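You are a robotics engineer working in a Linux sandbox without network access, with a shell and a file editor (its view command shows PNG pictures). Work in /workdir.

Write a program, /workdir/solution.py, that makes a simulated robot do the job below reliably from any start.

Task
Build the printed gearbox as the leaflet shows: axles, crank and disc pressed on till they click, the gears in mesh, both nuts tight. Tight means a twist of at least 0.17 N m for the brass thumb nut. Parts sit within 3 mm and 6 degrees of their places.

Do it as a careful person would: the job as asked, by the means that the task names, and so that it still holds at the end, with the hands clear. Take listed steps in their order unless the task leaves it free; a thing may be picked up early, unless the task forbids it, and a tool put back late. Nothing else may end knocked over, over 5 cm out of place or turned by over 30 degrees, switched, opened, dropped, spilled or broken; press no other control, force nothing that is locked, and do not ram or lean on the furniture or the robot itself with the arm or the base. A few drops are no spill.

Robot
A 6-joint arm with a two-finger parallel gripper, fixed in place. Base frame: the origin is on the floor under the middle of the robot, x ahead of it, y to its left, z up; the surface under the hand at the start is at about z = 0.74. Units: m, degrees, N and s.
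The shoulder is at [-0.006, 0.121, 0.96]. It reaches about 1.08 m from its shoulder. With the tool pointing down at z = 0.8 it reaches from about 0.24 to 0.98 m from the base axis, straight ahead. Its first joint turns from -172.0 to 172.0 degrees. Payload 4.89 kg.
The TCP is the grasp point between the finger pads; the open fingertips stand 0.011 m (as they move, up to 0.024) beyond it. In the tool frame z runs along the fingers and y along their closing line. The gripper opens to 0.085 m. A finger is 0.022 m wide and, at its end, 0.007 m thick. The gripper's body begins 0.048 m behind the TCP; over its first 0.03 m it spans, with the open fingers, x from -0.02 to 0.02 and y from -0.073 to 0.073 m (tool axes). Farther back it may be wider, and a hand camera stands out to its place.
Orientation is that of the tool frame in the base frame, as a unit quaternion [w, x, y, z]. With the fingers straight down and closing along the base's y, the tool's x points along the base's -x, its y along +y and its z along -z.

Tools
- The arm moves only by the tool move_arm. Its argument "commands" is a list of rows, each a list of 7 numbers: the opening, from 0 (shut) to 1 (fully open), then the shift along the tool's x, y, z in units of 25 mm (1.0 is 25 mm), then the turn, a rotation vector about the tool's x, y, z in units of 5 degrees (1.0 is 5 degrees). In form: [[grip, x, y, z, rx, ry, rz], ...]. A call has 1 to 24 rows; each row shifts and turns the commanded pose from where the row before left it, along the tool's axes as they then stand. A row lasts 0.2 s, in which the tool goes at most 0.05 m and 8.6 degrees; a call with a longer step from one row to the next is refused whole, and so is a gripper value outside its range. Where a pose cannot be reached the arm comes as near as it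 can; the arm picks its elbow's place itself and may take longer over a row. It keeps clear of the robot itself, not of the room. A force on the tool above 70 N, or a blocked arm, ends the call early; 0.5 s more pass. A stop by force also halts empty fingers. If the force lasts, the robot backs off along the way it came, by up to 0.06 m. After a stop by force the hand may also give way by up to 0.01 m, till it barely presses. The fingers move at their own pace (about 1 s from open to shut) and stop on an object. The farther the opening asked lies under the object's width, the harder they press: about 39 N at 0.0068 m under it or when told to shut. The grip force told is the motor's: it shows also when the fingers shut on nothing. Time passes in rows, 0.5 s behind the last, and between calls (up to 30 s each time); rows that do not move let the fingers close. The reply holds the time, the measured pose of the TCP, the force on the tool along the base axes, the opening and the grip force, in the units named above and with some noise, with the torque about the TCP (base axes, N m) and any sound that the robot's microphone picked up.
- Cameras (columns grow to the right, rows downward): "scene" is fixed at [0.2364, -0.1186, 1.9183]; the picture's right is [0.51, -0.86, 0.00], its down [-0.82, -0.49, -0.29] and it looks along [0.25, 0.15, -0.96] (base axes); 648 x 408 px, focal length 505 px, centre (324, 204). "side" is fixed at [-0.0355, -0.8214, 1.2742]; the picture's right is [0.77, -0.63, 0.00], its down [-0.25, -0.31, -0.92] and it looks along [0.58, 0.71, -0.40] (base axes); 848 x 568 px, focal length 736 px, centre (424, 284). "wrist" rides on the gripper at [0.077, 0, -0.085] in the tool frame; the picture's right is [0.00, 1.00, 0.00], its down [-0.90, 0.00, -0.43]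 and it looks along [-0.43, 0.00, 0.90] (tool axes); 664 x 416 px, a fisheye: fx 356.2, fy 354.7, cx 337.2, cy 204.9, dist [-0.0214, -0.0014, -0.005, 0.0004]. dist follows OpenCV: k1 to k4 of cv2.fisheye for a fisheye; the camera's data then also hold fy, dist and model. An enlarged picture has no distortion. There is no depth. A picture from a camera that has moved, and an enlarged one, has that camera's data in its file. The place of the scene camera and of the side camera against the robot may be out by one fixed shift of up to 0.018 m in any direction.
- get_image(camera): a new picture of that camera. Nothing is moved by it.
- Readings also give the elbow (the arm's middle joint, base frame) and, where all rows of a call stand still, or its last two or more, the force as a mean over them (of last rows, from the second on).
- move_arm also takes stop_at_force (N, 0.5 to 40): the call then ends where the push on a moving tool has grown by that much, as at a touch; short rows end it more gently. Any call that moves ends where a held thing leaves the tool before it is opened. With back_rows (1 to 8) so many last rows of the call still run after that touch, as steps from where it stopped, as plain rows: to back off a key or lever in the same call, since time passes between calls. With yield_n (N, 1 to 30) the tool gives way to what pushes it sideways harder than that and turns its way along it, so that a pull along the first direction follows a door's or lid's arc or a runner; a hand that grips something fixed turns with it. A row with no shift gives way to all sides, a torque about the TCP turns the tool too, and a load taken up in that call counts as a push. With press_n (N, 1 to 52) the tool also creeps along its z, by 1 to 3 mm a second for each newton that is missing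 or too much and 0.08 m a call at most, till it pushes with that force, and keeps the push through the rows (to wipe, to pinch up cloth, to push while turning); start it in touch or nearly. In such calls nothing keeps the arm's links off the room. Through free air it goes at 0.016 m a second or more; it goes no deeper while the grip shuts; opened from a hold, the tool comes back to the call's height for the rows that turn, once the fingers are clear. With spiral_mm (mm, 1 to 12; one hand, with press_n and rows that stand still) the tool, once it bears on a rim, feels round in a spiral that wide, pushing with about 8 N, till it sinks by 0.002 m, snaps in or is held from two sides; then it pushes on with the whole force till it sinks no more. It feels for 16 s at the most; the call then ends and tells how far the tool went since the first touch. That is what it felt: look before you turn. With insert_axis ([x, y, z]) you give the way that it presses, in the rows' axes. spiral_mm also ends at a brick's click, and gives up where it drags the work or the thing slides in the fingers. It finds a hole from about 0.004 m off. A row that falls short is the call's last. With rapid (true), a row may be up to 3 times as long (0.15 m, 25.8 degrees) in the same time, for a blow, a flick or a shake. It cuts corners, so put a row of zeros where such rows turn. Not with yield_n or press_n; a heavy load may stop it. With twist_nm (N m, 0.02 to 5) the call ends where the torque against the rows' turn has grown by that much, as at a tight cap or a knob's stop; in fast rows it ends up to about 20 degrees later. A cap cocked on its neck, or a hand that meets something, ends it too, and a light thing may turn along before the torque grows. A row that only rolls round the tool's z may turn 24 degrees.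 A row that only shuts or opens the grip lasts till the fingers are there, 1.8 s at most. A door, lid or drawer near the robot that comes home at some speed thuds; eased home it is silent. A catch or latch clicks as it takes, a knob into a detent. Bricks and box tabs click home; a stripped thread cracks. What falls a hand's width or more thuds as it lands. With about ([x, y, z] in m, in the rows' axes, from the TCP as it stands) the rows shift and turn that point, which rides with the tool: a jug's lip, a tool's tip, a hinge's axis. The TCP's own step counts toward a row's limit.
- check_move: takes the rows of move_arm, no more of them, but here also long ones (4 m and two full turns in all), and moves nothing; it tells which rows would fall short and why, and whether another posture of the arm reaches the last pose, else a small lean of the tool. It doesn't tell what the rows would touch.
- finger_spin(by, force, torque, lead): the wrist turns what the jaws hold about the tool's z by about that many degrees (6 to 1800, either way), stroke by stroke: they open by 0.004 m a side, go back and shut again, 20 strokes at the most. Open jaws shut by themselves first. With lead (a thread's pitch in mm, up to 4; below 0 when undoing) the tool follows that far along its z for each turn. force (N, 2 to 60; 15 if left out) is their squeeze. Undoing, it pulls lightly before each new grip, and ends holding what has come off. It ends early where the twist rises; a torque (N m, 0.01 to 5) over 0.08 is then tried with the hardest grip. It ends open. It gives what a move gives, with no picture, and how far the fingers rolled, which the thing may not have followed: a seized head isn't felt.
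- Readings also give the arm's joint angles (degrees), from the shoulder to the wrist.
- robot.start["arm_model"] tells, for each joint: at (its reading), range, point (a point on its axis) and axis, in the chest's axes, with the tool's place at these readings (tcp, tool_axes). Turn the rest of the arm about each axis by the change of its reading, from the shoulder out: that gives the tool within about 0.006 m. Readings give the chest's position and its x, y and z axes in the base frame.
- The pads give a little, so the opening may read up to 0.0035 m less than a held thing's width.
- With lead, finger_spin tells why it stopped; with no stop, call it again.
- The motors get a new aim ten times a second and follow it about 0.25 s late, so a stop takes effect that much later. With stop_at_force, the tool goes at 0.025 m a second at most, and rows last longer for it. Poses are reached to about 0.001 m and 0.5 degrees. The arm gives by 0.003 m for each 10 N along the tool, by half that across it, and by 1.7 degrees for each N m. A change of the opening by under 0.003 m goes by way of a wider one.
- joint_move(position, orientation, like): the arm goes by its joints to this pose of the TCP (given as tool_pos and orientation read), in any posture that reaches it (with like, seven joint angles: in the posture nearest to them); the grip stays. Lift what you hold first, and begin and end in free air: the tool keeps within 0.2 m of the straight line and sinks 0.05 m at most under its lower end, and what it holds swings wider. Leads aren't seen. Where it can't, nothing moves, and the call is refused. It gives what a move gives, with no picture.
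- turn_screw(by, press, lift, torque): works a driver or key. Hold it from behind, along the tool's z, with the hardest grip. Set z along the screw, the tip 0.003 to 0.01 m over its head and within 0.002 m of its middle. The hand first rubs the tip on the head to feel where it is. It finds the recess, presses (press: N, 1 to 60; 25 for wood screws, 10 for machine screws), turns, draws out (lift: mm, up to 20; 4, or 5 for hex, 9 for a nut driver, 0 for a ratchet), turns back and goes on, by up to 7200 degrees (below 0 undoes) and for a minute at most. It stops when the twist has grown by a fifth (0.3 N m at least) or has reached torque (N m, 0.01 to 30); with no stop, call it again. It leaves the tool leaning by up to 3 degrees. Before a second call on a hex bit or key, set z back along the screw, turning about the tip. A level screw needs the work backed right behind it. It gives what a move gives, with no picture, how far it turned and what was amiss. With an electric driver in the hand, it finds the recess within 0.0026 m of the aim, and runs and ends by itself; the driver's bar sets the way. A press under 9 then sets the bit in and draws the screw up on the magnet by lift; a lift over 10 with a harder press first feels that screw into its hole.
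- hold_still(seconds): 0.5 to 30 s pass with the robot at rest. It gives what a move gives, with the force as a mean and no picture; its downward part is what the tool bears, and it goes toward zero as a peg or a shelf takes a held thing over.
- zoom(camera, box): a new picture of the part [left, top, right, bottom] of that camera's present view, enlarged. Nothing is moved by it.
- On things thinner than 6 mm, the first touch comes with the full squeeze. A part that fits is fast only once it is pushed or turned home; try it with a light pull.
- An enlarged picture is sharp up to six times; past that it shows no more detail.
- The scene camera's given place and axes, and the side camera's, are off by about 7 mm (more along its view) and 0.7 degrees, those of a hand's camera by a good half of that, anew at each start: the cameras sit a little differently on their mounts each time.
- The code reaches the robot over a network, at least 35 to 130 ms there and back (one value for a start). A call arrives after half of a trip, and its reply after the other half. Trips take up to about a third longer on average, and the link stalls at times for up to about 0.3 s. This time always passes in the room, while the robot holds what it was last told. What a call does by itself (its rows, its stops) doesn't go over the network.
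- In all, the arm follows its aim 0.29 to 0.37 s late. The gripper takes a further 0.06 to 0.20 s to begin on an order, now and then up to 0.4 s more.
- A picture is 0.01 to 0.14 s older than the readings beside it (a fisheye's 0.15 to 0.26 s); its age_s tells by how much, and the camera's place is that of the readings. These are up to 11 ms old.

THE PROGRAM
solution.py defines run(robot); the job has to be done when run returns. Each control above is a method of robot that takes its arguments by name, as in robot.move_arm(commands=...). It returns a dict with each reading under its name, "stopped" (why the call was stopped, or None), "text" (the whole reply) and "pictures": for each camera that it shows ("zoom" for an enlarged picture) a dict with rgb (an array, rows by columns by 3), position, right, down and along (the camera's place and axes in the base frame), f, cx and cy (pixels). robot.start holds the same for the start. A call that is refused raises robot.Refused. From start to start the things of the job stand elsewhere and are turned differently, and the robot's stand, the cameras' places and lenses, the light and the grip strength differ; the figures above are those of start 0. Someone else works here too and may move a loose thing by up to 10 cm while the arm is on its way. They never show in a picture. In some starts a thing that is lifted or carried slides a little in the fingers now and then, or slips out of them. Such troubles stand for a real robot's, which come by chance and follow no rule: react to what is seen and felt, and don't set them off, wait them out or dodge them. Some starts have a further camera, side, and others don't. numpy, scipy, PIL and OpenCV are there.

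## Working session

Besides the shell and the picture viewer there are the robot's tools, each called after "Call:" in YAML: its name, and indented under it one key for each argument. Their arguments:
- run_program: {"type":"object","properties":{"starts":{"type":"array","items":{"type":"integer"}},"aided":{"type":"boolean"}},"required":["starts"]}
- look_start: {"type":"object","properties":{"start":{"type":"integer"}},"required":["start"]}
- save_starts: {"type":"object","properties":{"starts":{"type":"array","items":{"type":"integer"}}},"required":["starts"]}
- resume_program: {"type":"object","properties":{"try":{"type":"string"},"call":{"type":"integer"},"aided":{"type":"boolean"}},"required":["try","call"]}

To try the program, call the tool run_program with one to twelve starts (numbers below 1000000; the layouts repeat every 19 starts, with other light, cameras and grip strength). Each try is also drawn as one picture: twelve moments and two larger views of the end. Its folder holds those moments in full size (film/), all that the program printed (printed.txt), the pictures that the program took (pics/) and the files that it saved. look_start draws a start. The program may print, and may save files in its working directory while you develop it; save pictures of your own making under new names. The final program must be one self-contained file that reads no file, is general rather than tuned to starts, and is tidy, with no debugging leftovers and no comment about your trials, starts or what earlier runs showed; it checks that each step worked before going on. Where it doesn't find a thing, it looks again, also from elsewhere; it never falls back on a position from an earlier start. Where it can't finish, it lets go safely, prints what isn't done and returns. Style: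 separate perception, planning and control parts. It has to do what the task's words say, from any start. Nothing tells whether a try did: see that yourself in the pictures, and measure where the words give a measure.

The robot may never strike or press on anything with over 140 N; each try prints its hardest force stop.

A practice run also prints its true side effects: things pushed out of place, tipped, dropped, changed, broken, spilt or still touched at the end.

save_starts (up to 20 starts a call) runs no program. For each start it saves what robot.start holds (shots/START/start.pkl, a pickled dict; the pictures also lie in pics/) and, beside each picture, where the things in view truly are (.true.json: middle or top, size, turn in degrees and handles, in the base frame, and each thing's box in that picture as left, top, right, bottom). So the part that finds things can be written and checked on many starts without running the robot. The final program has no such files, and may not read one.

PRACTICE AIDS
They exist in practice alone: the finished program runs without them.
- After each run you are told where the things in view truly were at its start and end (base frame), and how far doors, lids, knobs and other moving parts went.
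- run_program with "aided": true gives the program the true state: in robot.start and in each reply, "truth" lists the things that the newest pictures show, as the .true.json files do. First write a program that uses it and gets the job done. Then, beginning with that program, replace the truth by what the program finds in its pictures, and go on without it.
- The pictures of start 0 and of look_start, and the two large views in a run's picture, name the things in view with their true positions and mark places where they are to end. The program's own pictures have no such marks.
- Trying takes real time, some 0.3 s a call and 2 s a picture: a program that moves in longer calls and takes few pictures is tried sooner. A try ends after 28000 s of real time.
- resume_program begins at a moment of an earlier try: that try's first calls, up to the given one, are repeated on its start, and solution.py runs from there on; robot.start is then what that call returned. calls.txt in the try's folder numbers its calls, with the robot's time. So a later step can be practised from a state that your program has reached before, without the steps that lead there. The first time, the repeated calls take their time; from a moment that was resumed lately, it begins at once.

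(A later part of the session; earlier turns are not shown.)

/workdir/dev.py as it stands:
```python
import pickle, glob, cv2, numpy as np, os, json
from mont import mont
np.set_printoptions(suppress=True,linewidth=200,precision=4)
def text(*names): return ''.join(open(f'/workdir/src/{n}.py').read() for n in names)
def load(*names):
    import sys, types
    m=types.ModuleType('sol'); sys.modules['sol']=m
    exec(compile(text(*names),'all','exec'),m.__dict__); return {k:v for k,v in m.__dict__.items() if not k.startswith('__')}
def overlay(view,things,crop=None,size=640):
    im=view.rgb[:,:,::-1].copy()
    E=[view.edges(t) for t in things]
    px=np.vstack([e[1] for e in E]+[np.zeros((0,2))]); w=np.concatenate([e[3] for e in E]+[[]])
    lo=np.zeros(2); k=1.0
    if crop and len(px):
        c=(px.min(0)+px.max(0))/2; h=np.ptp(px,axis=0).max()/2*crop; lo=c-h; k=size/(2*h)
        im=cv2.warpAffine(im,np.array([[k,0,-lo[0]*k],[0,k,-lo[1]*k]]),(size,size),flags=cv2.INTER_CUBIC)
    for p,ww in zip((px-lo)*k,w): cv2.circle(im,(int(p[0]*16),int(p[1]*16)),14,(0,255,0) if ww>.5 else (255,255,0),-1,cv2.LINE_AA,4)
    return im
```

```bash
cd /workdir && cat src/e_plan.py src/f_ctl.py t30.py t25.py sv.py
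```

```text
@dataclass
class Hold:
    """Where the pads bear on a part (mm): their distance, the stretch of its axis, and the level of the fingertips."""
    width: float
    zone: tuple
    level: float
    yaws: tuple = tuple(range(0, 360, 15))
    x: float = 0


BY_SMALL_WHEEL, BY_BIG_WHEEL = Hold(27.4, (9, 18), 10, tuple(range(15, 360, 30))), Hold(56, (0, 9), -2)
HOLDS = {AXLE: [Hold(8, (10, 70), 45)], SHORT: [Hold(18, (0, 9), 1.5)], MEDIUM: [Hold(18, (0, 18), 4)],
         LONG: [Hold(18, (0, 27), 13)], PILLAR: [Hold(18, (0, 46), 30)], NUT: [Hold(24.6, (0, 11.5), 2)],
         PINION: [Hold(17.8, (18, 66), 46)], RED: [Hold(17.8, (9, 39), 20), BY_BIG_WHEEL],
         BLUE: [BY_SMALL_WHEEL, BY_BIG_WHEEL], GREEN: [BY_SMALL_WHEEL, BY_BIG_WHEEL],
         BAR: [Hold(30, (0, 8), -2, (0, 180))], DISC: [Hold(52, (15, 24), 12)],
         CRANK: [Hold(26, (0, 15), 2, (0, 180)), Hold(12, (21, 40), 24, x=33.2)]}


@dataclass
class Step:
    """A part's place (mm): along the base, the height of its foot over the deck, and the height at which it enters."""
    model: Model
    x: float
    seat: float
    entry: float = 56
    clicks: bool = False

    @property
    def place(self):
        return np.array([self.x, 0, DECK + self.seat]) * MM

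    def __str__(self):
        return f"the {self.model.name} at x = {self.x:.0f} mm"


STEPS = [*(Step(AXLE, x, -14, 0, clicks=True) for x in AXLE_X),
         Step(SHORT, AXLE_X[1], 0), Step(MEDIUM, AXLE_X[2], 0), Step(LONG, AXLE_X[3], 0),
         Step(PINION, AXLE_X[0], 0), Step(BLUE, AXLE_X[1], 9), Step(GREEN, AXLE_X[2], 18), Step(RED, AXLE_X[3], 27),
         Step(PILLAR, -STUD, 0, 68), Step(PILLAR, STUD, 0, 68), Step(MEDIUM, AXLE_X[1], 27), Step(SHORT, AXLE_X[2], 36),
         Step(BAR, 0, 46, 68), Step(NUT, -STUD, 54, 68), Step(NUT, STUD, 54, 68),
         Step(DISC, AXLE_X[3], 55, 66, clicks=True), Step(CRANK, AXLE_X[0], 55, 66, clicks=True)]
DRIVEN_BY = {BLUE: PINION, GREEN: BLUE, RED: GREEN}
TOOTH = 360 / 26
HOVER = 80 * MM    # the height over the deck at which a part is lined up


@dataclass
class Grip:
    pose: np.ndarray
    width: float
    opening: float
    direct: bool    # whether the part can go to its place without being set down first


def upright_pitch(held):
    """The lean of the tool at which the part in the hand stands upright."""
    return float(np.degrees(np.arctan2(held.pose[0, 2], -held.pose[2, 2])))


def lowest(pose, gap):
    """The height of the lowest point of the hand, with a margin for the camera."""
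    return min(apply(pose, hand_model(round(gap / MM)).corners)[:, 2].min(), apply(pose, HOUSING.corners)[:, 2].min() - 4 * MM)


def setting(held, width):
    """How best to set a part down: the cost, the tool's lean, and its height over the table."""
    options = []
    for tip in range(-120, 121, 5):
        pitch = upright_pitch(held) + tip
        if abs(pitch) < 66:
            pose = frame(axes=hand_axes(0, pitch))
            part, hand = -apply(pose, held.cloud)[:, 2].min(), 1.2 * MM - lowest(pose, width)
            options.append((abs(tip) / 8 + max(0, hand - part) / (2 * MM) + max(0, abs(pitch) - 50) / 10, pitch, max(part, hand)))
    return min(options, default=(np.inf, 0, 0))


class Planner:
    """Chooses grips, and the poses of the hand at a part's place, from what is known of the bench."""

    def __init__(self, kinematics, bench):
        self.kinematics, self.bench = kinematics, bench

    def space(self, *extra, without=None):
        loose = [part for part in self.bench.loose if part is not without]
        return Space(self.kinematics, self.bench.table, [*self.bench.fixed, *loose, *extra])

    def reaches(self, pose, rise):
        return all(self.kinematics.posture(shifted(pose, UP * z)).possible() for z in (0, rise))

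    def wanted_yaw(self, model):
        """The turn that a part should have on the base, and the period after which it is as good again."""
        if model in DRIVEN_BY:
            driver = next(part for part in self.bench.fitted if part.model is DRIVEN_BY[model])
            return TOOTH / 2 - driver.yaw * 12 / 26, TOOTH
        return 0, model.period if model in (BAR, CRANK) else 0

    def seated(self, held, step, yaw):
        """The pose of the tool, turned about so, at which the part in the hand is in its place."""
        base, (wanted, period) = self.bench.base, self.wanted_yaw(step.model)
        pose = frame(axes=hand_axes(yaw, upright_pitch(held)))
        if period:
            pose = frame(yaw=wrap(base.yaw + wanted - held.at(pose @ held.pose).yaw, period)) @ pose
        return shifted(pose, apply(base.pose, step.place) - apply(pose, held.position))

    def seating(self, held, width, step):
        """The best such pose, with the fingers across the base if they can be; None if there is none."""
        space, options = self.space(), []
        for turn in sorted(range(0, 360, 15), key=lambda turn: abs(wrap(turn, 180))):
            pose = self.seated(held, step, self.bench.base.yaw + turn)
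            roll = abs(self.kinematics.posture(pose).roll)
            if self.reaches(pose, HOVER - step.seat * MM) and roll < (140 if step.model is NUT else 163):
                floor = pose[2, 3] - fingertip(width) - 12 * MM
                room = min(space.room(pose, gap, above=floor) for gap in (width, width + 10 * MM))
                if room > 0 and lowest(pose, width) > self.bench.table + 10 * MM:
                    options.append((abs(wrap(turn, 180)) / 30 + roll / 180 + max(0, 1 - room / (3 * MM)), len(options), pose))
            if options and min(options)[0] < abs(wrap(turn, 180)) / 30:
                break
        return min(options)[2] if options else None

    def parking(self, held, width, near):
        """A pose of the tool that sets the part down on a free spot within easy reach; None if there is none."""
        _, pitch, height = setting(held, width)
        space, origin = self.space(), self.kinematics.origin
        runs = [np.arange(low + 0.1, high - 0.1, 0.02) for low, high in BENCH_TOP]
        spots = [self.bench.support(apply(self.bench.pose, (x, y, 0))) for x, y in product(*runs)]
        spots = [spot for spot in spots if 0.42 < length((spot - origin)[:2]) < 0.75]
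        for spot in sorted(spots, key=lambda spot: length(spot - near)):
            others = space.points[space.points[:, 2] > spot[2] + MM]
            if spot[2] > self.bench.table + 10 * MM or length((others - spot)[:, :2]).min() < held.model.radius + 0.04:
                continue
            for turn in sorted(range(-180, 180, 30), key=abs):
                pose = frame(UP * (spot[2] + height), axes=hand_axes(heading(spot - origin) + turn, pitch))
                pose = shifted(pose, (spot - apply(pose, held.middle)) * [1, 1, 0])
                if self.reaches(pose, 0.08) and space.room(pose, width + 20 * MM, above=spot[2] + MM) > 12 * MM:
                    return pose
        return None

    def grip_options(self, part):
        """Ways to take a part with their costs, the cheapest first: hold, yaw, lean, shift across, lift and spare opening."""
        axis, options = part.pose[:3, 2], []
        for rank, hold in enumerate(HOLDS[part.model]):
            yaws = part.yaw + np.array(hold.yaws) if abs(axis[2]) > 0.96 else heading(axis) + np.array([0, 180])
            for yaw, pitch in product(yaws, (0, *(side * lean for lean in (8, 16, 24, 32, 40, 45, 50, 60) for side in (-1, 1)))):
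                askew = np.degrees(np.arccos(np.clip(-hand_axes(yaw, pitch)[:, 2] @ axis, -1, 1)))
                cost = 3 * rank + askew / 10 + max(0, abs(pitch) - 45) / 5 + (2 if pitch else 0)
                options += [(cost + abs(shift) / 5 + lift / 4 + (14 - spare) / 8, hold, yaw, pitch, shift * MM, lift * MM, spare * MM)
                            for shift, lift, spare in product((0, -4, 4, -8, 8), (0, 2, 4.5, 8), (14, 7))]
        return sorted(options, key=lambda option: option[0])

    def grip(self, part, step):
        """The best grip on a part for a step; None if there is none."""
        ground = self.bench.support(part.middle)[2]
        around, itself = self.space(without=part), Space(self.kinematics, ground, [part])
        around.keep_near(part.middle, 0.4)
        best, least = None, np.inf
        for cost, hold, yaw, pitch, shift, lift, spare in self.grip_options(part):
            if cost >= least:
                break
            width, axes = hold.width * MM, hand_axes(yaw, pitch)
            first, last = max(hold.level, hold.zone[0]), hold.zone[1]
            pinch = apply(part.pose, np.array([hold.x, 0, (first + last) / 2]) * MM)
            pose = frame(pinch + axes @ (shift, 0, ((first + last) / 2 - hold.level) * MM - fingertip(width)), axes=axes)
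            pose = shifted(pose, UP * (lift + max(0, ground + 1.2 * MM - lowest(pose, width))))
            held = part.at(inverse(pose) @ part.pose)
            line = apply(held.pose, [(hold.x * MM, 0, z * MM) for z in np.arange(hold.zone[0] + 0.5, hold.zone[1])])
            contact = ((abs(line[:, 0]) < 9.5 * MM) & (line[:, 2] < fingertip(width)) & (line[:, 2] > -0.015)).sum()
            cost += 2 * max(0, 1 - contact / (last - first))
            if contact < 3 or cost >= least or not self.reaches(pose, part.model.height + 0.02):
                continue
            room = min(around.room(pose, gap, above=ground + MM) for gap in (width + spare, width + 2 * MM))
            cost += max(0, 7 - room / MM) / 2 + abs(self.kinematics.posture(pose).roll) / 400
            if room < 0.6 * MM or cost >= least or itself.room(pose, width + 3 * MM, above=ground) < 0.2 * MM:
                continue
            plain = hold is HOLDS[part.model][0] and abs(upright_pitch(held)) < 3 and not (shift and part.model is NUT)
            direct = (plain or part.model in (AXLE, BAR)) and self.seating(held, width, step) is not None
            if not direct:
                cost += np.inf if part.model is AXLE else 3 + setting(held, width)[0]
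            if cost < least:
                best, least = Grip(pose, width, width + spare, direct), cost
        return best


# ======================================================================== control

GIVE = 0.3 * MM    # how far the arm gives along the tool for each newton


class Arm:
    """The robot's calls in terms of poses."""

    def __init__(self, robot):
        self.robot = robot
        self.kinematics = Kinematics(robot.start)
        self.lens = robot.start["pictures"].get("wrist") or robot.get_image(camera="wrist")["pictures"]["wrist"]
        self.bias = apply(View(self.lens).stated, inverse(CAMERA_ON_TOOL)[:3, 3]) - robot.start["tool_pos"]
        self.read(robot.start)
        self.lose_track()
        self.opening = min(self.gap, WIDEST)
        self.mount = np.eye(4)

    def read(self, reply):
        w, x, y, z = reply["orientation"]
        self.pose = frame(reply["tool_pos"] + self.bias, axes=Rotation.from_quat([x, y, z, w]).as_matrix())
        self.gap, self.force, self.reply = reply["finger_gap"], np.array(reply["ft_force"]), reply
        return reply

    def follow(self, poses, still=1, **options):
        """Runs through the poses; tells whether the arm got through without a stop."""
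        grip = float(np.clip(self.opening / WIDEST, 0, 1))
        poses = [*poses] + [poses[-1] if poses else self.aim] * still
        for first in range(0, len(poses), 24):
            path = [self.aim, *poses[first:first + 24]]
            steps = [inverse(before) @ after for before, after in zip(path, path[1:])]
            rows = [[grip, *(step[:3, 3] / 0.025).tolist(), *(rotation_vector(step) / 5).tolist()] for step in steps]
            stopped = self.read(self.robot.move_arm(commands=rows, **options))["stopped"]
            self.track(path, stopped, "press_n" in options)
            if stopped:
                return False
        return True

    def track(self, path, stopped, pressed):
        """Keeps up with the commanded pose, from which the next rows will start."""
        here = self.pose[:3, 3]
        strides = length(np.diff([pose[:3, 3] for pose in path], axis=0))
        self.aim = path[-1]
        self.doubt += (0.003 * strides.sum()) ** 2
        if stopped and "on the row's line" in stopped:
            row = min(int(re.search(r"row (\d+)", stopped).group(1)), len(path) - 1)
            before, line = path[row - 1], path[row][:3, 3] - path[row - 1][:3, 3]
            self.aim = shifted(before, line * ((here - before[:3, 3]) @ line) / (line @ line + 1e-12))
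        elif stopped or "out of reach" in self.reply["text"]:
            self.lose_track()
        elif pressed:
            self.aim = shifted(self.aim, UP * (here[2] - self.aim[2, 3] - self.force[2] * GIVE))
            self.doubt += (0.5 * MM) ** 2
        elif strides.sum() > 2 * MM and length(self.force) < 2:
            scatter = (0.5 * MM if strides.max() < 6 * MM else 1.4 * MM) ** 2
            gain = self.doubt / (self.doubt + scatter)
            self.aim = shifted(self.aim, gain * (here - self.aim[:3, 3]))
            self.aim = turned(self.aim, 0.3 * rotation_vector(self.pose @ inverse(self.aim)), self.aim[:3, 3])
            self.doubt *= 1 - gain

    def lose_track(self):
        self.aim, self.doubt = self.pose, MM ** 2

    def move(self, goal, step=45 * MM, **options):
        return self.follow(self.kinematics.blend(self.aim, goal, step), **options)

    def shift(self, offset, **options):
        return self.move(shifted(self.aim, offset), **options)

    def set_fingers(self, opening, **options):
        self.opening = opening
        self.follow([], **options)

    def view(self, centre=None, radius=0.0, blockers=()):
        """A picture from the hand camera: all that it sees, or an enlarged part around a point."""
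        if centre is None:
            picture = self.robot.get_image(camera="wrist")["pictures"]["wrist"]
        else:
            whole = View(self.lens)
            whole.stated = self.pose @ CAMERA_ON_TOOL
            whole.remount(self.mount)
            half = np.clip(radius / whole.pixel(centre), 56, whole.size[1] / 2)
            middle = np.clip(whole.project(centre), half, whole.size - half)
            box = np.r_[middle - half, middle + half].round().astype(int).tolist()
            picture = self.robot.zoom(camera="wrist", box=box)["pictures"]["zoom"]
        view = View(picture, self.mount, blockers)
        self.pose = view.stated @ inverse(CAMERA_ON_TOOL)
        view.blockers.append(Thing(hand_model(round(self.gap / MM)), self.pose))
        return view
from t25 import *
for k in map(int,sys.argv[1:]):
    V,B=setup(k); B.loose=[Thing(MODELS[n],p,m) for n,p,m in pickle.load(open(f'v/parts{k}.pkl','rb')) if m>.45]
    K=Kinematics(pickle.load(open(f'shots/{k}/start.pkl','rb'))); P=Planner(K,B); out=[]; T0=time.time()
    cur=frame((.45,.2,1.0),axes=hand_axes(0))
    def go(p,gap,load=None,without=None):
        global cur
        sp=P.space(without=without); r=sp.route(cur,p,gap,load)
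        if r is None:
            for q in (cur,p): print('   ',q[:3,3],round(heading(q[:3,1])-90),round(180-tilt(q)),round(sp.room(q,gap,load),4),round(K.posture(q).stretch,3),round(K.posture(q).roll))
        cur=p
        return '' if r is not None else ' NOROUTE'
    for st in STEPS:
        part=max((p for p in B.loose if p.model is st.model),key=lambda p:p.match); t0=time.time(); txt=''
        for rep in range(3):
            sp=P.space(); vp=next(sp.viewpoints(part.middle,.2,heading(part.middle-K.origin),20,[t for t in sp.things if t is not part]),None)
            if vp is None: txt+=' NOVIEW'
            else:
                d=length(apply(vp,CAMERA_ON_TOOL[:3,3])-part.middle); txt+=go(vp,WIDEST)+(f' d{d:.2f}' if d>.21 else '')
            g=P.grip(part,st)
            if g is None: txt+=' NOGRIP'; break
            held=part.at(inverse(g.pose)@part.pose); pitch=180-tilt(g.pose)
            txt+=go(shifted(g.pose,UP*(part.cloud[:,2].max()+.008-lowest(g.pose,g.width))),g.opening)
            room=P.space(without=part).room(g.pose,g.opening,above=B.support(part.middle)[2]+MM)
            h=HOLDS[st.model][0]; dz=fingertip(g.width)-held.position[2]+h.level*MM
            if pitch>1 or room<.005 or abs(held.position[0])>.001 or g.opening-g.width<.01 or abs(dz)>.001: txt+=f' [p{pitch:.0f} x{held.position[0]*1000:.0f} dz{-dz*1000:.0f} r{room*1000:.0f} s{(g.opening-g.width)*1000:.0f}]'
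            B.loose.remove(part); cur=shifted(g.pose,UP*.03)
            if g.direct: break
            pk=P.parking(held,g.width,part.middle)
            if pk is None: txt+=' NOPARK'; break
            txt+=' park%.0f,%.1f'%(setting(held,g.width)[1],setting(held,g.width)[0])+go(shifted(pk,UP*.02),g.width,held); part=resting(st.model,0,0,B.support(apply(pk,held.middle))); part.match=1; B.loose.append(part); cur=shifted(pk,UP*.06)
        if g is not None and g.direct:
            s=P.seating(held,g.width,st); tw=wrap(heading(s[:3,1])-90-B.base.yaw,180); txt+=go(shifted(s,UP*(HOVER-st.seat*MM)),g.width,held)
            if abs(tw)>8: txt+=f' turn{tw:.0f}'
        B.fitted.append(Thing(st.model,frame(st.place)))
        if time.time()-t0>5: txt+=f' {time.time()-t0:.0f}s'
        if txt: out.append(st.model.name.split()[0]+txt)
    print(k,f'{time.time()-T0:.0f}s','; '.join(out),flush=True)
from sv import *
C=pickle.load(open('cal010.pkl','rb')); F=pickle.load(open('fix010.pkl','rb'))
NM={'short spacer':SHORT,'medium spacer':MEDIUM,'long spacer':LONG,'orange tall pinion':PINION,'blue double gear':BLUE,'green double gear':GREEN,'red output gear':RED,'bridge bar':BAR,'bridge pillar':PILLAR,'steel axle':AXLE}
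NEED={AXLE:4,SHORT:2,MEDIUM:2,PILLAR:2,NUT:2}
def setup(k):
    V=[mk(e,C[k][0]) for e in logof(k)['log'] if e['tag']=='survey']
    B=Bench(F[k][0]); B.base=Thing(BASE,C[k][1]); B.leaflet=Thing(LEAFLET,F[k][1]); B.trays=[Thing(m,p) for m,p in zip((AXLE_TRAY,BAR_TRAY),F[k][2])]
    for v in V: v.blockers+=B.fixed
    return V,B
if __name__=='__main__':
  for k in map(int,sys.argv[1:]):
    V,B=setup(k); t0=time.time(); P=B.find_parts(V,{m:NEED.get(m,1) for m in PARTS}); T=truth(k); txt=[]
    for m in PARTS:
        L=[p for p in P if p.model is m]; n=NEED.get(m,1); s=[]
        for i,p in enumerate(L):
            d=[length(p.middle[:2]-t['centre'][:2]) for t in T if NM.get(t['name']) is m]
            s.append(('| ' if i==n else '')+f"{p.match*100:.0f}"+('t%d'%tilt(p.pose) if tilt(p.pose)>5 else '')+('!' if d and min(d)>.004 and m is not AXLE else ''))
        txt.append(m.name.split()[0][:4]+' '+' '.join(s)+(' MISSING' if len(L)<n else ''))
    print(k,round(time.time()-t0),'s',', '.join(txt),flush=True)
    pickle.dump([(p.model.name,p.pose,p.match) for p in P],open(f'v/parts{k}.pkl','wb'))
from dev import *
import sys,time
G=load(*[os.path.basename(f)[:-3] for f in sorted(glob.glob('/workdir/src/[a-e]*.py'))]); globals().update(G)
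MODELS={m.name:m for m in G.values() if isinstance(m,Model)}
def logof(k): return pickle.load(open(glob.glob(f'/workdir/runs/01[01]_start{k}/log.pkl')[0],'rb'))
def mk(e,mount=np.eye(4)):
    S=e['stated']; v=View(dict(rgb=e['rgb'],right=S[:3,0],down=S[:3,1],along=S[:3,2],position=S[:3,3],f=e['focal'][0],fy=e['focal'][1],cx=e['centre'][0]+.5,cy=e['centre'][1]+.5,dist=e.get('dist')),mount)
    v.blockers=[Thing(hand_model(round(e['gap']/MM)),S@inverse(CAMERA_ON_TOOL))]; return v
def truth(k):
    T={}
    for g in glob.glob(f'/workdir/shots/{k}/pics/*.true.json'):
        d=json.load(open(g)); d=d if isinstance(d,list) else d.get('things',d)
        for t in d: T[(t['name'],tuple(t['centre']))]=t
    return list(T.values())
```

```bash
cd /workdir && cat x1.py x4run.py x5run.py mkx.py dev.py t22.py t20.py mont.py show.py
```

```text
import pickle
np.set_printoptions(suppress=True,linewidth=200,precision=4)
CAL=%CAL%
Z=0.7392
class Wrap:
    def __init__(s,r,st): s.r=r; s.start=st
    def __getattr__(s,k): return getattr(s.r,k)
class X:
    def __init__(s,robot):
        if 'arm_model' not in robot.start or 'tool_pos' not in robot.start:
            st=dict(robot.hold_still(seconds=.5)); st['pictures']=robot.get_image(camera='wrist')['pictures']; st['arm_model']=%MODEL%; robot=Wrap(robot,st)
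        s.a=Arm(robot); s.r=robot; s.a.mount=mount_error(np.array(CAL)); s.base=Thing(BASE,frame((.4021,-.0258,Z),20.7)); s.placed=[]; s.log=[]
    def say(s,tag,ref=None):
        r=s.a.reply; e=''
        if ref is not None: e=(s.a.pose[:3,3]-ref[:3,3])*1000; e='err %s %s'%(e.round(1),rotation_vector(s.a.pose@inverse(ref)).round(2))
        extra=[l for l in r['text'].split('\n') if not l.startswith(('time','tool_pos','orientation','ft_force','moment','finger_','joint','elbow','chest','stopped','mean force'))]
        print(f"{r['time']:.1f} {tag} {e} F{r['ft_force']} M{r['moment']} gap {r['finger_gap']} {r['finger_force']} {str(r['stopped'])[:80]} {extra}")
    def view(s,tag,c,rad,things,blockers=()):
        v=s.a.view(c,rad,blockers); s.cur=dict(tag=tag,rgb=v.rgb,stated=v.stated,focal=v.focal,centre=v.centre,gap=s.a.gap); s.log.append(s.cur); return v
    def note(s,*things): s.cur['things']=[(t.model.name,t.pose) for t in things]
    def travel(s,goal):
        z=Z+0.15; a=s.a
        p0=shifted(a.aim,UP*max(0,z-a.aim[2,3])); p1=shifted(goal,UP*max(0,z-goal[2,3]))
        a.follow(a.kinematics.blend(a.aim,p0)+a.kinematics.blend(p0,p1)+a.kinematics.blend(p1,goal),still=2)
    def pick(s,model,pos,width,level,yaw=10,pyaw=0,spare=14,close=None):
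        a=s.a; a.opening=WIDEST; t=Thing(model,frame(pos,pyaw))
        s.travel(frame(t.position+UP*(model.height+0.055),axes=hand_axes(yaw)))
        v=s.view('look '+model.name,t.middle,max(model.radius,0.02)+0.025,[])
        ys=pyaw+np.arange(-8,8,2) if model is CRANK else np.arange(0,30 if model.period==30 else 180 if model in(BLUE,GREEN) else 14,1.5) if model in (PINION,BLUE,GREEN,RED) else [pyaw]
        t=search([v],[t.at(frame(pos,y)) for y in ys],grid(.008,.001),.001); assert refine([v],t,[3,3,0,0,0,3*bool(model.period)]).match>.4; t=refine([v],t,[3,3,0,0,0,3*bool(model.period)]); s.note(t)
        print('==',model.name,t.position,round(heading(t.pose[:,0]),1),round(t.match,2))
        if close is not None: yaw+=wrap(heading(t.pose[:,0])+close[0]-yaw,close[1])
        g=frame(t.position+UP*(level*MM+fingertip(width*MM)),axes=hand_axes(yaw))
        a.opening=(width+spare)*MM
        a.move(shifted(g,UP*(model.height-level*MM+0.008)),step=.015); a.move(g,stop_at_force=8); s.say('at part',g)
        a.set_fingers(0,still=2); s.say('gripped',g)
        v=s.view('grip '+model.name,apply(t.pose,UP*min(model.height,(level+5)*MM)),max(model.radius,0.03)+0.01,[])
        c=inverse(a.pose)@t.pose; c[1,3]=0; u=refine([v],t.at(a.pose@c),[2,2,0,0,0,5*bool(model.period)]); s.note(u)
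        s.held=u.at(inverse(a.pose)@u.pose); print('in hand',s.held.position*1000,round(u.match,2))
        a.shift(UP*0.03,step=.01); s.say('lifted')
    def place(s,x,seat,top,yaw=0,spin=None):
        """hover with the part's foot 8 mm over `top`; returns the seated tool pose"""
        a=s.a; m=s.held.model
        def seated():
            g=frame(axes=hand_axes(heading(s.base.pose[:,0])+yaw)); 
            if m is BAR: g=turned(g,UP*wrap(heading(s.base.pose[:,0])-heading((g@s.held.pose)[:,0]),180),np.zeros(3))
            return shifted(g,apply(s.base.pose,np.array([x,0,DECK+seat])*MM)-apply(g,s.held.position))
        s.travel(shifted(seated(),UP*(top-seat+10)*MM))
        h=s.held.at(a.pose@s.held.pose)
        v=s.view('hover '+m.name,h.position,0.07,[],s.placed+[h])
        b=refine([v],s.base,[1,1,0,0,0,.5]); v.blockers=v.blockers[-1:]
        u=refine([v],h,[2,1,0,0,0,3*bool(m.period)],axes=a.pose[:3,:3]); f=refine([v],h,[2,1,2,1,3,3*bool(m.period)],axes=a.pose[:3,:3]); s.note(b,u)
        print('base moved',(b.position-s.base.position)*1000,round(heading(b.pose[:,0])-heading(s.base.pose[:,0]),2),round(b.match,2),'held moved',(inverse(a.pose)@u.pose)[:3,3]*1000-s.held.position*1000,round(u.match,2),
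              'free',((inverse(a.pose)@f.pose)[:3,3]*1000-s.held.position*1000).round(2),round(tilt(f.pose),2),round(f.match,2))
        s.base=b; s.held=u.at(inverse(a.pose)@u.pose); g=seated()
        a.move(shifted(g,UP*(top-seat+6)*MM),step=.003); near=shifted(g,UP*(top-seat+2.5)*MM); a.move(near,step=.002); s.say('near',near)
        return g
    def release(s,width,spare=10,up=0.07):
        a=s.a; s.placed.append(s.held.at(a.pose@s.held.pose))
        a.set_fingers((width+spare)*MM,still=2); s.say('opened'); a.shift(UP*up,step=.02)
    def check(s,dz=0):
        a=s.a; a.set_fingers(WIDEST,still=2); t=s.placed[-1]; v=s.view('done '+t.model.name,t.middle,0.06,[],s.placed[:-1])
        u=refine([v],t,[2,2,3,0,0,5*bool(t.model.period)],3*MM); s.note(u); print('placed at',apply(inverse(s.base.pose),u.position)*1000,round(u.match,2)); s.placed[-1]=u
    def save(s): pickle.dump(s.log,open('log.pkl','wb')); print('.'*2500)
def run(robot):
    s=X(robot); a=s.a
    def fit(x,seat,top,w,yaw=0,check=True):
        g=s.place(x,seat,top,yaw)
        a.move(shifted(g,UP*(top-8-seat)*MM),step=.002,stop_at_force=5); s.say('on',shifted(g,UP*(top-8-seat)*MM))
        for k in range(2):
            if a.reply['stopped'] and a.pose[2,3]-g[2,3]>0.003:
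                a.follow([],still=2,press_n=8,spiral_mm=3); s.say('spiral',g)
            a.move(shifted(g,-UP*.002),step=.005,stop_at_force=9); s.say('down',g)
            if a.pose[2,3]-g[2,3]<0.003: break
        if check: s.release(w); s.check()
        return g
    try:
        for k,y in ((0,.2155),(3,.275)):
            s.pick(AXLE,(.666,y,Z+.006),8,45); g=fit(AXLE_X[k],-14,0,8,check=False)
            a.follow([],still=3,press_n=15); s.say('press',g); a.shift(UP*a.force[2]*GIVE); s.release(8)
        s.pick(LONG,(.703,.104,Z),18,13); fit(AXLE_X[3],0,56,18)
        s.pick(PINION,(.689,.014,Z),17.8,46); fit(AXLE_X[0],0,56,17.8)
        s.pick(RED,(.586,-.27,Z+.006),17.8,20); fit(AXLE_X[3],27,56,17.8)
        for p,x in (((.654,.487,Z),-STUD),((.57,.525,Z),STUD)):
            s.pick(PILLAR,p,18,35); fit(x,0,68,18)
        s.pick(BAR,(.694,-.274,Z+.018),30,-4,yaw=-80,pyaw=-88,close=(0,180)); fit(0,46,68,30)
        for p,x in (((.7925,.2393,Z),-STUD),((.4904,.4729,Z),STUD)):
            s.pick(NUT,p,24.6,2); g=s.place(x,54,68)
            a.move(shifted(g,-UP*.002),step=.002,stop_at_force=4); s.say('touch',g)
            if x>0: a.follow([],still=2,press_n=5,spiral_mm=2); s.say('spiral',g)
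            for k in range(3):
                a.read(robot.finger_spin(by=1800 if x>0 else 1080,lead=1.0,torque=0.25 if x<0 else 0.3)); a.lose_track(); s.say('spin',g)
                t=s.held.at(s.base.pose@frame((x*MM,0,.077))); v=s.view('nut',t.middle,0.03,[])
                u=refine([v],t,[.3,.3,3,0,0,0],3*MM); s.note(u); print('nut at',apply(inverse(s.base.pose),u.position)*1000,round(u.match,2))
                if a.reply['stopped'] or 'twist' in a.reply['text']: break
            a.opening=a.gap
            if x<0:
                a.set_fingers(0,still=2)
                a.move(turned(a.aim,-UP*24,a.aim[:3,3]),twist_nm=0.2); s.say('tried',g)
                a.set_fingers(.04,still=2)
            a.shift(UP*.06)
        for m,p,w,lev,x,kw in ((DISC,(.4194,-.1948,Z),52,12,AXLE_X[3],{}),(CRANK,(.3185,-.271,Z),26,2,AXLE_X[0],dict(yaw=-60,pyaw=-97,close=(180,360)))):
            if m is CRANK: kw=dict(yaw=60,pyaw=-97,close=(180,360))
            s.pick(m,p,w,lev,**kw); g=s.place(x,55,66,yaw=0 if m is DISC else 180-360*0)
            a.move(shifted(g,-UP*.002),step=.002,stop_at_force=5); s.say('touch',g)
            if a.pose[2,3]-g[2,3]>0.008: a.follow([],still=2,press_n=8,spiral_mm=3); s.say('spiral',g)
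            for f in (8,14,20,26):
                a.follow([],still=5,press_n=f); s.say(f'press {f}',g)
            a.shift(UP*a.force[2]*GIVE); s.say('eased',g); a.shift(UP*.002); s.say('pull',g); a.shift(-UP*.002)
            s.release(w); s.check()
    except Exception:
        import traceback; print(traceback.format_exc())
    s.travel(frame((.5,0,.95),axes=hand_axes(0)))
    O=a.kinematics.origin*[1,1,0]
    for z in (.765,.80,.83,.87,.95):
        for pitch in (0,15,30,-15):
            out=[]
            for yaw in (-20,70,-110,140):
                P=[frame(O+(r,0,z),axes=hand_axes(yaw,pitch*(1 if yaw!=140 else -1))) for r in np.arange(.38,.155,-.01)]
                path=[a.aim]+P; st=[inverse(p)@q for p,q in zip(path,path[1:])]
                t=robot.check_move(commands=[[1,*(q[:3,3]/.025).tolist(),*(rotation_vector(q)/5).tolist()] for q in st])['text']
                m=re.search(r'rows? (\d+)',t); k=int(m.group(1))-1 if m else 22; po=a.kinematics.posture(P[k]); out.append((round(.38-k*.01,2),round(float(po.stretch),2)))
            print(z,pitch,out)
    print(t)
    s.save()
import pickle
CAL_VIEWS = ((0, -15, 0, 0.27, 25, 0, 0), (0, 30, 0, 0.27, 20, 0, 0), (0, 0, 0, 0.2, 15, 0, 0), (0, 0, 0, 0.33, 15, 0, .12), (0, 0, 0, 0.33, 15, 0, -.12),
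             (80, 15, 20, 0.27, 15, 0, 0), (140, 0, 0, 0.22, 15, 0, 0), (-80, 15, -20, 0.27, 15, 0, 0), (-130, 10, 0, 0.36, 15, 0, 0))
def run(robot):
    a=Arm(robot); T=robot.start['truth']; log=[]
    for k in range(3):
        if any(t['name']=='bridge bar' for t in T) and any(t['name']=='gearbox base' for t in T): break
        T=T+robot.get_image(camera=['scene','side','wrist'][k])['truth']
    base=[t for t in T if t['name']=='gearbox base'][0]; bar=[t for t in T if t['name']=='bridge bar'][0]
    B=frame((*bar['centre'][:2],.74),bar['yaw']+90); yaw=bar['yaw']+90
    leaf=Thing(LEAFLET,B@frame((.075,.25,0))@LEANING_BACK); bs=Thing(BASE,frame((*base['centre'][:2],.74),base['yaw']))
    sp=Space(a.kinematics,.74,[leaf,bs]); a.opening=WIDEST
    def shot(tag,*args):
        v=a.view(*args); log.append(dict(tag=tag,rgb=v.rgb,stated=v.stated,focal=v.focal,centre=v.centre,gap=a.gap,dist=v.fisheye))
    def go(p):
        r=sp.route(a.aim,p,WIDEST)
        if r is None: print('no route'); return False
        a.follow(r,still=2)
        if length(a.pose[:3,3]-p[:3,3])>.005: print('short',a.reply['text'][-200:])
        return True
    for i,y in enumerate((.67,.26,-.15)):
        for x in (-.36,-.12,.12)[::1 if i%2==0 else -1]:
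            if y==.26 and x>0: x=.02
            p=next(sp.viewpoints(apply(B,(x,y,0)),.37,yaw,15),None)
            if p is None: print('none',x,y); continue
            if go(p): shot('survey')
    y0=heading(bs.position-a.kinematics.origin)
    for turn,pitch,roll,d,bear,dx,dy in CAL_VIEWS:
        c=bs.position+UP*.022
        p=sp.lookout(c+direction(y0+90)*dy,d,y0+turn,pitch,roll,bear)
        if not sp.free(p): print('not free',turn,pitch,roll,d); continue
        if go(p): shot('cal',c,.13)
    pickle.dump(dict(log=log,truth=T,bench=B),open('log.pkl','wb'))
import sys,pickle
from dev import text
cal=pickle.load(open('cal005.pkl','rb'))[0][4:10]
open('solution.py','w').write(text('a_head','b_geom','b_models','c_view','e_arm','f_ctl')+''.join(open(f).read() for f in sys.argv[1:]).replace('%CAL%',repr(cal.tolist())).replace('%MODEL%',repr(pickle.load(open('shots/0/start.pkl','rb'))['arm_model'])))
import pickle, glob, cv2, numpy as np, os, json
from mont import mont
np.set_printoptions(suppress=True,linewidth=200,precision=4)
def text(*names): return ''.join(open(f'/workdir/src/{n}.py').read() for n in names)
def load(*names):
    import sys, types
    m=types.ModuleType('sol'); sys.modules['sol']=m
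    exec(compile(text(*names),'all','exec'),m.__dict__); return {k:v for k,v in m.__dict__.items() if not k.startswith('__')}
def overlay(view,things,crop=None,size=640):
    im=view.rgb[:,:,::-1].copy()
    E=[view.edges(t) for t in things]
    px=np.vstack([e[1] for e in E]+[np.zeros((0,2))]); w=np.concatenate([e[3] for e in E]+[[]])
    lo=np.zeros(2); k=1.0
    if crop and len(px):
        c=(px.min(0)+px.max(0))/2; h=np.ptp(px,axis=0).max()/2*crop; lo=c-h; k=size/(2*h)
        im=cv2.warpAffine(im,np.array([[k,0,-lo[0]*k],[0,k,-lo[1]*k]]),(size,size),flags=cv2.INTER_CUBIC)
    for p,ww in zip((px-lo)*k,w): cv2.circle(im,(int(p[0]*16),int(p[1]*16)),14,(0,255,0) if ww>.5 else (255,255,0),-1,cv2.LINE_AA,4)
    return im
from sv import *
C=pickle.load(open('cal010.pkl','rb')); out={}
for k in range(19):
    s=pickle.load(open(f'shots/{k}/start.pkl','rb')); L=logof(k); t0=time.time()
    fb={c:find_bench(View(p),.74) for c,p in s['pictures'].items()}
    b=next((b for b in fb.values() if b is not None),L['bench'])
    V=[mk(e) for e in L['log'] if e['tag']=='survey']
    B=Bench(b); B.find_fixtures(V); m0=B.leaflet.match
    for v in V: v.blockers.append(B.leaflet)
    base=find_base(V,b); T=Thing(BASE,C[k][1])
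    print(k,'base',((base.position-T.position)*1000).round(1),round(wrap(base.yaw-T.yaw),1),round(base.match,2),round(m0,2),round(time.time()-t0,1),end=' ')
    for v in V: v.remount(C[k][0]); v.blockers.pop()
    B.pose[2,3]=T.position[2]; B.base=T; B.find_fixtures(V)
    print([((apply(inverse(L['bench']),t.position)[:2]*1000).round().tolist(),round(wrap(t.yaw-heading(L['bench'][:3,0])),1),round(float(t.match),2)) for t in [B.leaflet]+B.trays],round(time.time()-t0,1))
    out[k]=(B.pose,B.leaflet.pose,[t.pose for t in B.trays])
pickle.dump(out,open('fix010.pkl','wb'))
from sv import *
out={}
for k in range(19):
    L=logof(k); b=[t for t in L['truth'] if t['name']=='gearbox base'][0]; t0=time.time()
    V=[mk(e) for e in L['log'] if e['tag']=='cal']
    base=Thing(BASE,frame((b['centre'][0]+.003,b['centre'][1]-.002,.74),b['yaw']+1))
    m,B=calibrate(V,base); out[k]=(m,B.pose)
    pv=np.array([(refine([v],B,[5,5,0,0,0,0],1*MM).position-B.position)[:2]*1000 for v in V])
    print(k,((B.position-[*b['centre'][:2],.74])*1000).round(1),round(wrap(B.yaw-b['yaw']),1),(m[:3,3]*1000).round(1),rotation_vector(m).round(2),round(B.match,2),abs(pv).max().round(2),round(time.time()-t0,1))
pickle.dump(out,open('cal010.pkl','wb'))
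import sys, cv2, numpy as np
def mont(files, out, cols=2, w=None):
    ims=[cv2.imread(f) if isinstance(f,str) else f for f in files]
    if w is None: w=ims[0].shape[1]
    ims=[cv2.resize(i,(w,int(i.shape[0]*w/i.shape[1])),interpolation=cv2.INTER_AREA) for i in ims]
    h=max(i.shape[0] for i in ims)
    rows=(len(ims)+cols-1)//cols
    M=np.zeros((rows*h,cols*w,3),np.uint8)
    for k,i in enumerate(ims):
        M[(k//cols)*h:(k//cols)*h+i.shape[0],(k%cols)*w:(k%cols+1)*w]=i
    cv2.imwrite(out,M)
if __name__=='__main__':
    mont(sys.argv[4:],sys.argv[1],int(sys.argv[2]),int(sys.argv[3]))
from dev import *
import sys
G=load('a_head','b_geom','b_models','c_view','e_arm'); globals().update(G)
M={m.name:m for m in G.values() if isinstance(m,Model)}
cal=mount_error(pickle.load(open('cal005.pkl','rb'))[0][4:10])
def mk(e,mount=cal):
    S=e['stated']; v=View(dict(rgb=e['rgb'],right=S[:3,0],down=S[:3,1],along=S[:3,2],position=S[:3,3],f=e['focal'][0],cx=e['centre'][0]+.5,cy=e['centre'][1]+.5),mount)
    v.blockers=[Thing(hand_model(round(e['gap']/MM)),S@inverse(CAMERA_ON_TOOL))]; return v
if __name__=='__main__':
    ims=[]
    for r,pat in zip(sys.argv[2::2],sys.argv[3::2]):
        L=pickle.load(open(glob.glob(f'runs/{r}*/log.pkl')[0],'rb'))
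        for i,e in enumerate(L):
            if re.search(pat,f"{i} {e['tag']}"):
                ims.append(overlay(mk(e),[Thing(M[n],p) for n,p in e.get('things',[])]))
    mont(ims[:12],'v/a.png',int(sys.argv[1]),1560//int(sys.argv[1]))
```

View /workdir/start0/pics/000_side.png

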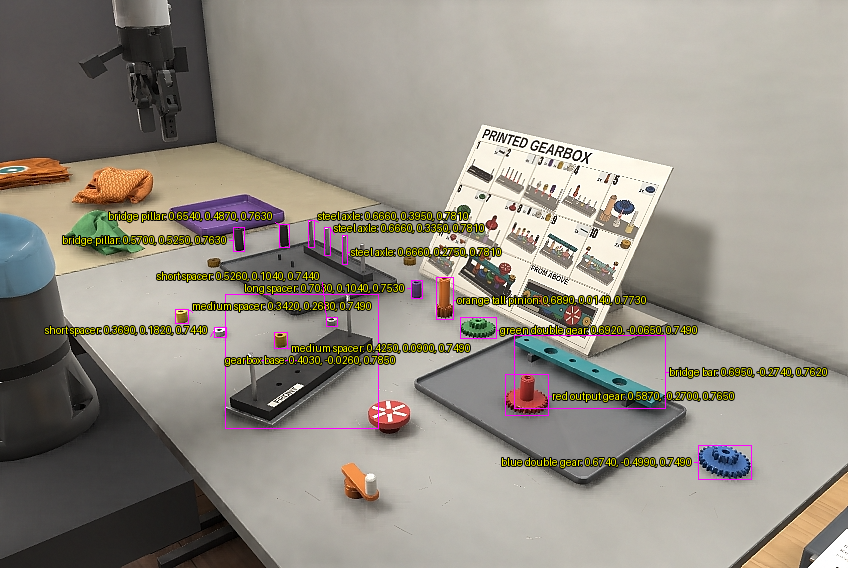

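```bash
cd /workdir && ls v runs runs/00[1-5]_start0 runs/00[1-5]_start0/pics | head -120; cat runs/009_start0/printed.txt | cut -c1-330 | tail -42
```

```text
runs:
002_start0
003_start0
004_start0
004_start1
004_start4
005_start0
005_start1
005_start4
006_start0
007_start0
008_start0
009_start0
010_start0
010_start1
010_start2
010_start3
010_start4
010_start5
010_start6
010_start7
010_start8
010_start9
011_start10
011_start11
011_start12
011_start13
011_start14
011_start15
011_start16
011_start17
011_start18

runs/002_start0:
calls.txt
film
film.png
pics
printed.txt
solution.py

runs/002_start0/pics:
000_scene.json
000_scene.png
000_side.json
000_side.png
000_wrist.json
000_wrist.png
001_zoom.json
001_zoom.png
002_zoom.json
002_zoom.png
003_zoom.json
003_zoom.png
004_zoom.json
004_zoom.png
005_zoom.json
005_zoom.png
006_zoom.json
006_zoom.png
007_zoom.json
007_zoom.png
008_zoom.json
008_zoom.png
009_zoom.json
009_zoom.png
010_zoom.json
010_zoom.png
011_zoom.json
011_zoom.png
012_zoom.json
012_zoom.png
013_zoom.json
013_zoom.png
014_zoom.json
014_zoom.png

runs/003_start0:
calls.txt
film
film.png
log.pkl
pics
printed.txt
solution.py

runs/003_start0/pics:
000_scene.json
000_scene.png
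000_side.json
000_side.png
000_wrist.json
000_wrist.png
002_wrist.json
002_wrist.png
003_zoom.json
003_zoom.png
007_wrist.json
007_wrist.png
008_zoom.json
008_zoom.png
011_wrist.json
011_wrist.png
012_zoom.json
012_zoom.png
016_wrist.json
016_wrist.png
017_zoom.json
017_zoom.png
020_wrist.json
020_wrist.png
021_zoom.json
021_zoom.png
025_wrist.json
025_wrist.png
026_zoom.json
026_zoom.png
029_wrist.json
029_wrist.png
030_zoom.json
273.9 lifted  F[0.2, 0.3, 0.4] M[0.02, 0.06, 0.0] gap 0.024 38.8 None []
base moved [1.0272 0.4964 0.    ] -0.43 0.85 held moved [-0.3167  0.0115  0.2022] 0.54 free [-1.43  0.02  2.22] 0.67 0.62
281.6 near err [ 0.3  0.6 -0.5] [-0.11 -0.02 -0.12] F[-0.8, 0.6, -0.5] M[0.01, 0.02, 0.0] gap 0.024 39.1 None []
283.7 touch err [0.2 1.1 5.3] [ 0.    0.   -0.12] F[-1.1, 1.1, -0.7] M[0.04, 0.03, -0.02] gap 0.024 38.8 stopped in row 8: the force on the tool changed by as much as was asked; the com []
350.5 spin err [1.  0.8 2.4] [   0.47    0.45 -179.42] F[0.4, -0.9, 0.0] M[0.0, 0.0, 0.0] gap 0.0373 0.1 None ['fingers rolled: 1080.0', 'strokes: 7']
nut at [-103.9321    0.8259   78.3357] 0.72
415.8 spin err [1.8 2.8 1.1] [ -0.45   0.83 141.43] F[0.0, -1.0, -0.3] M[-0.01, 0.0, 0.0] gap 0.0366 0.0 None ['fingers rolled: 940.0', 'strokes: 6']
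nut at [-103.6398    0.8799   76.6812] 0.74
442.6 spin err [0.5 1.7 1.5] [  -0.34   -0.67 -142.37] F[-0.4, 1.0, 0.8] M[0.01, -0.03, 0.01] gap 0.0373 0.1 the twist at the wrist rose to the torque asked for ['fingers rolled: 127.0', 'strokes: 3']
nut at [-104.7273    0.7492   73.6768] 0.61
445.6 tried err [0.4 1.8 1.5] [  -0.52   -0.55 -143.96] F[-0.3, 0.2, -0.3] M[0.01, 0.03, -0.25] gap 0.024 38.9 stopped in row 2: the torque grew by the amount asked; the commanded pose is now []
Traceback (most recent call last):
  File "solution.py", line 729, in run
    s.pick(NUT,p,24.6,2); g=s.place(x,54,68)
    ~~~~~~^^^^^^^^^^^^^^
  File "solution.py", line 671, in pick
    t=search([v],[t.at(frame(pos,y)) for y in ys],grid(.008,.001),.001); assert refine([v],t,[3,3,0,0,0,3*bool(model.period)]).match>.4; t=refine([v],t,[3,3,0,0,0,3*bool(model.period)]); s.note(t)
                                                                                ^^^^^^^^^^^^^^^^^^^^^^^^^^^^^^^^^^^^^^^^^^^^^^^^^^^^^^^
AssertionError

0.765 0 [(0.26, 0.16), (0.26, 0.16), (0.26, 0.16), (0.26, 0.16)]
0.765 15 [(0.2, 0.17), (0.24, 0.17), (0.28, 0.17), (0.23, 0.2)]
0.765 30 [(0.16, 0.2), (0.2, 0.17), (0.28, 0.17), (0.24, 0.29)]
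0.765 -15 [(0.33, 0.17), (0.28, 0.17), (0.24, 0.17), (0.32, 0.18)]
0.8 0 [(0.25, 0.17), (0.25, 0.17), (0.25, 0.17), (0.25, 0.17)]
0.8 15 [(0.18, 0.17), (0.23, 0.17), (0.27, 0.18), (0.23, 0.22)]
0.8 30 [(0.16, 0.22), (0.2, 0.18), (0.26, 0.17), (0.24, 0.3)]
0.8 -15 [(0.32, 0.17), (0.27, 0.18), (0.23, 0.17), (0.31, 0.17)]
0.83 0 [(0.23, 0.17), (0.23, 0.17), (0.23, 0.17), (0.23, 0.17)]
0.83 15 [(0.18, 0.2), (0.21, 0.17), (0.24, 0.18), (0.23, 0.24)]
0.83 30 [(0.16, 0.25), (0.18, 0.18), (0.23, 0.18), (0.24, 0.32)]
0.83 -15 [(0.31, 0.17), (0.24, 0.18), (0.21, 0.17), (0.29, 0.16)]
0.87 0 [(0.21, 0.2), (0.2, 0.2), (0.2, 0.2), (0.22, 0.21)]
0.87 15 [(0.17, 0.23), (0.17, 0.18), (0.22, 0.21), (0.23, 0.28)]
0.87 30 [(0.16, 0.28), (0.16, 0.2), (0.24, 0.22), (0.24, 0.35)]
0.87 -15 [(0.28, 0.18), (0.22, 0.21), (0.17, 0.18), (0.27, 0.18)]
0.95 0 [(0.17, 0.28), (0.19, 0.29), (0.19, 0.29), (0.22, 0.3)]
0.95 15 [(0.16, 0.32), (0.16, 0.27), (0.23, 0.3), (0.23, 0.36)]
0.95 30 [(0.16, 0.36), (0.16, 0.28), (0.25, 0.32), (0.24, 0.41)]
0.95 -15 [(0.23, 0.25), (0.23, 0.3), (0.16, 0.27), (0.21, 0.24)]
would fall short: row 18, 19, 20, 21, 22, 23 (row 18: joint 6 at its end (1 is at the shoulder); short by 0.012 m and 0.0 degrees; no clear posture reaches the last pose from here; it does with the tool turned by [-15.0, -2.0, -3.0] degrees about the base axes)
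..........................................................................................................................................................................................................................................................................................................................................
```

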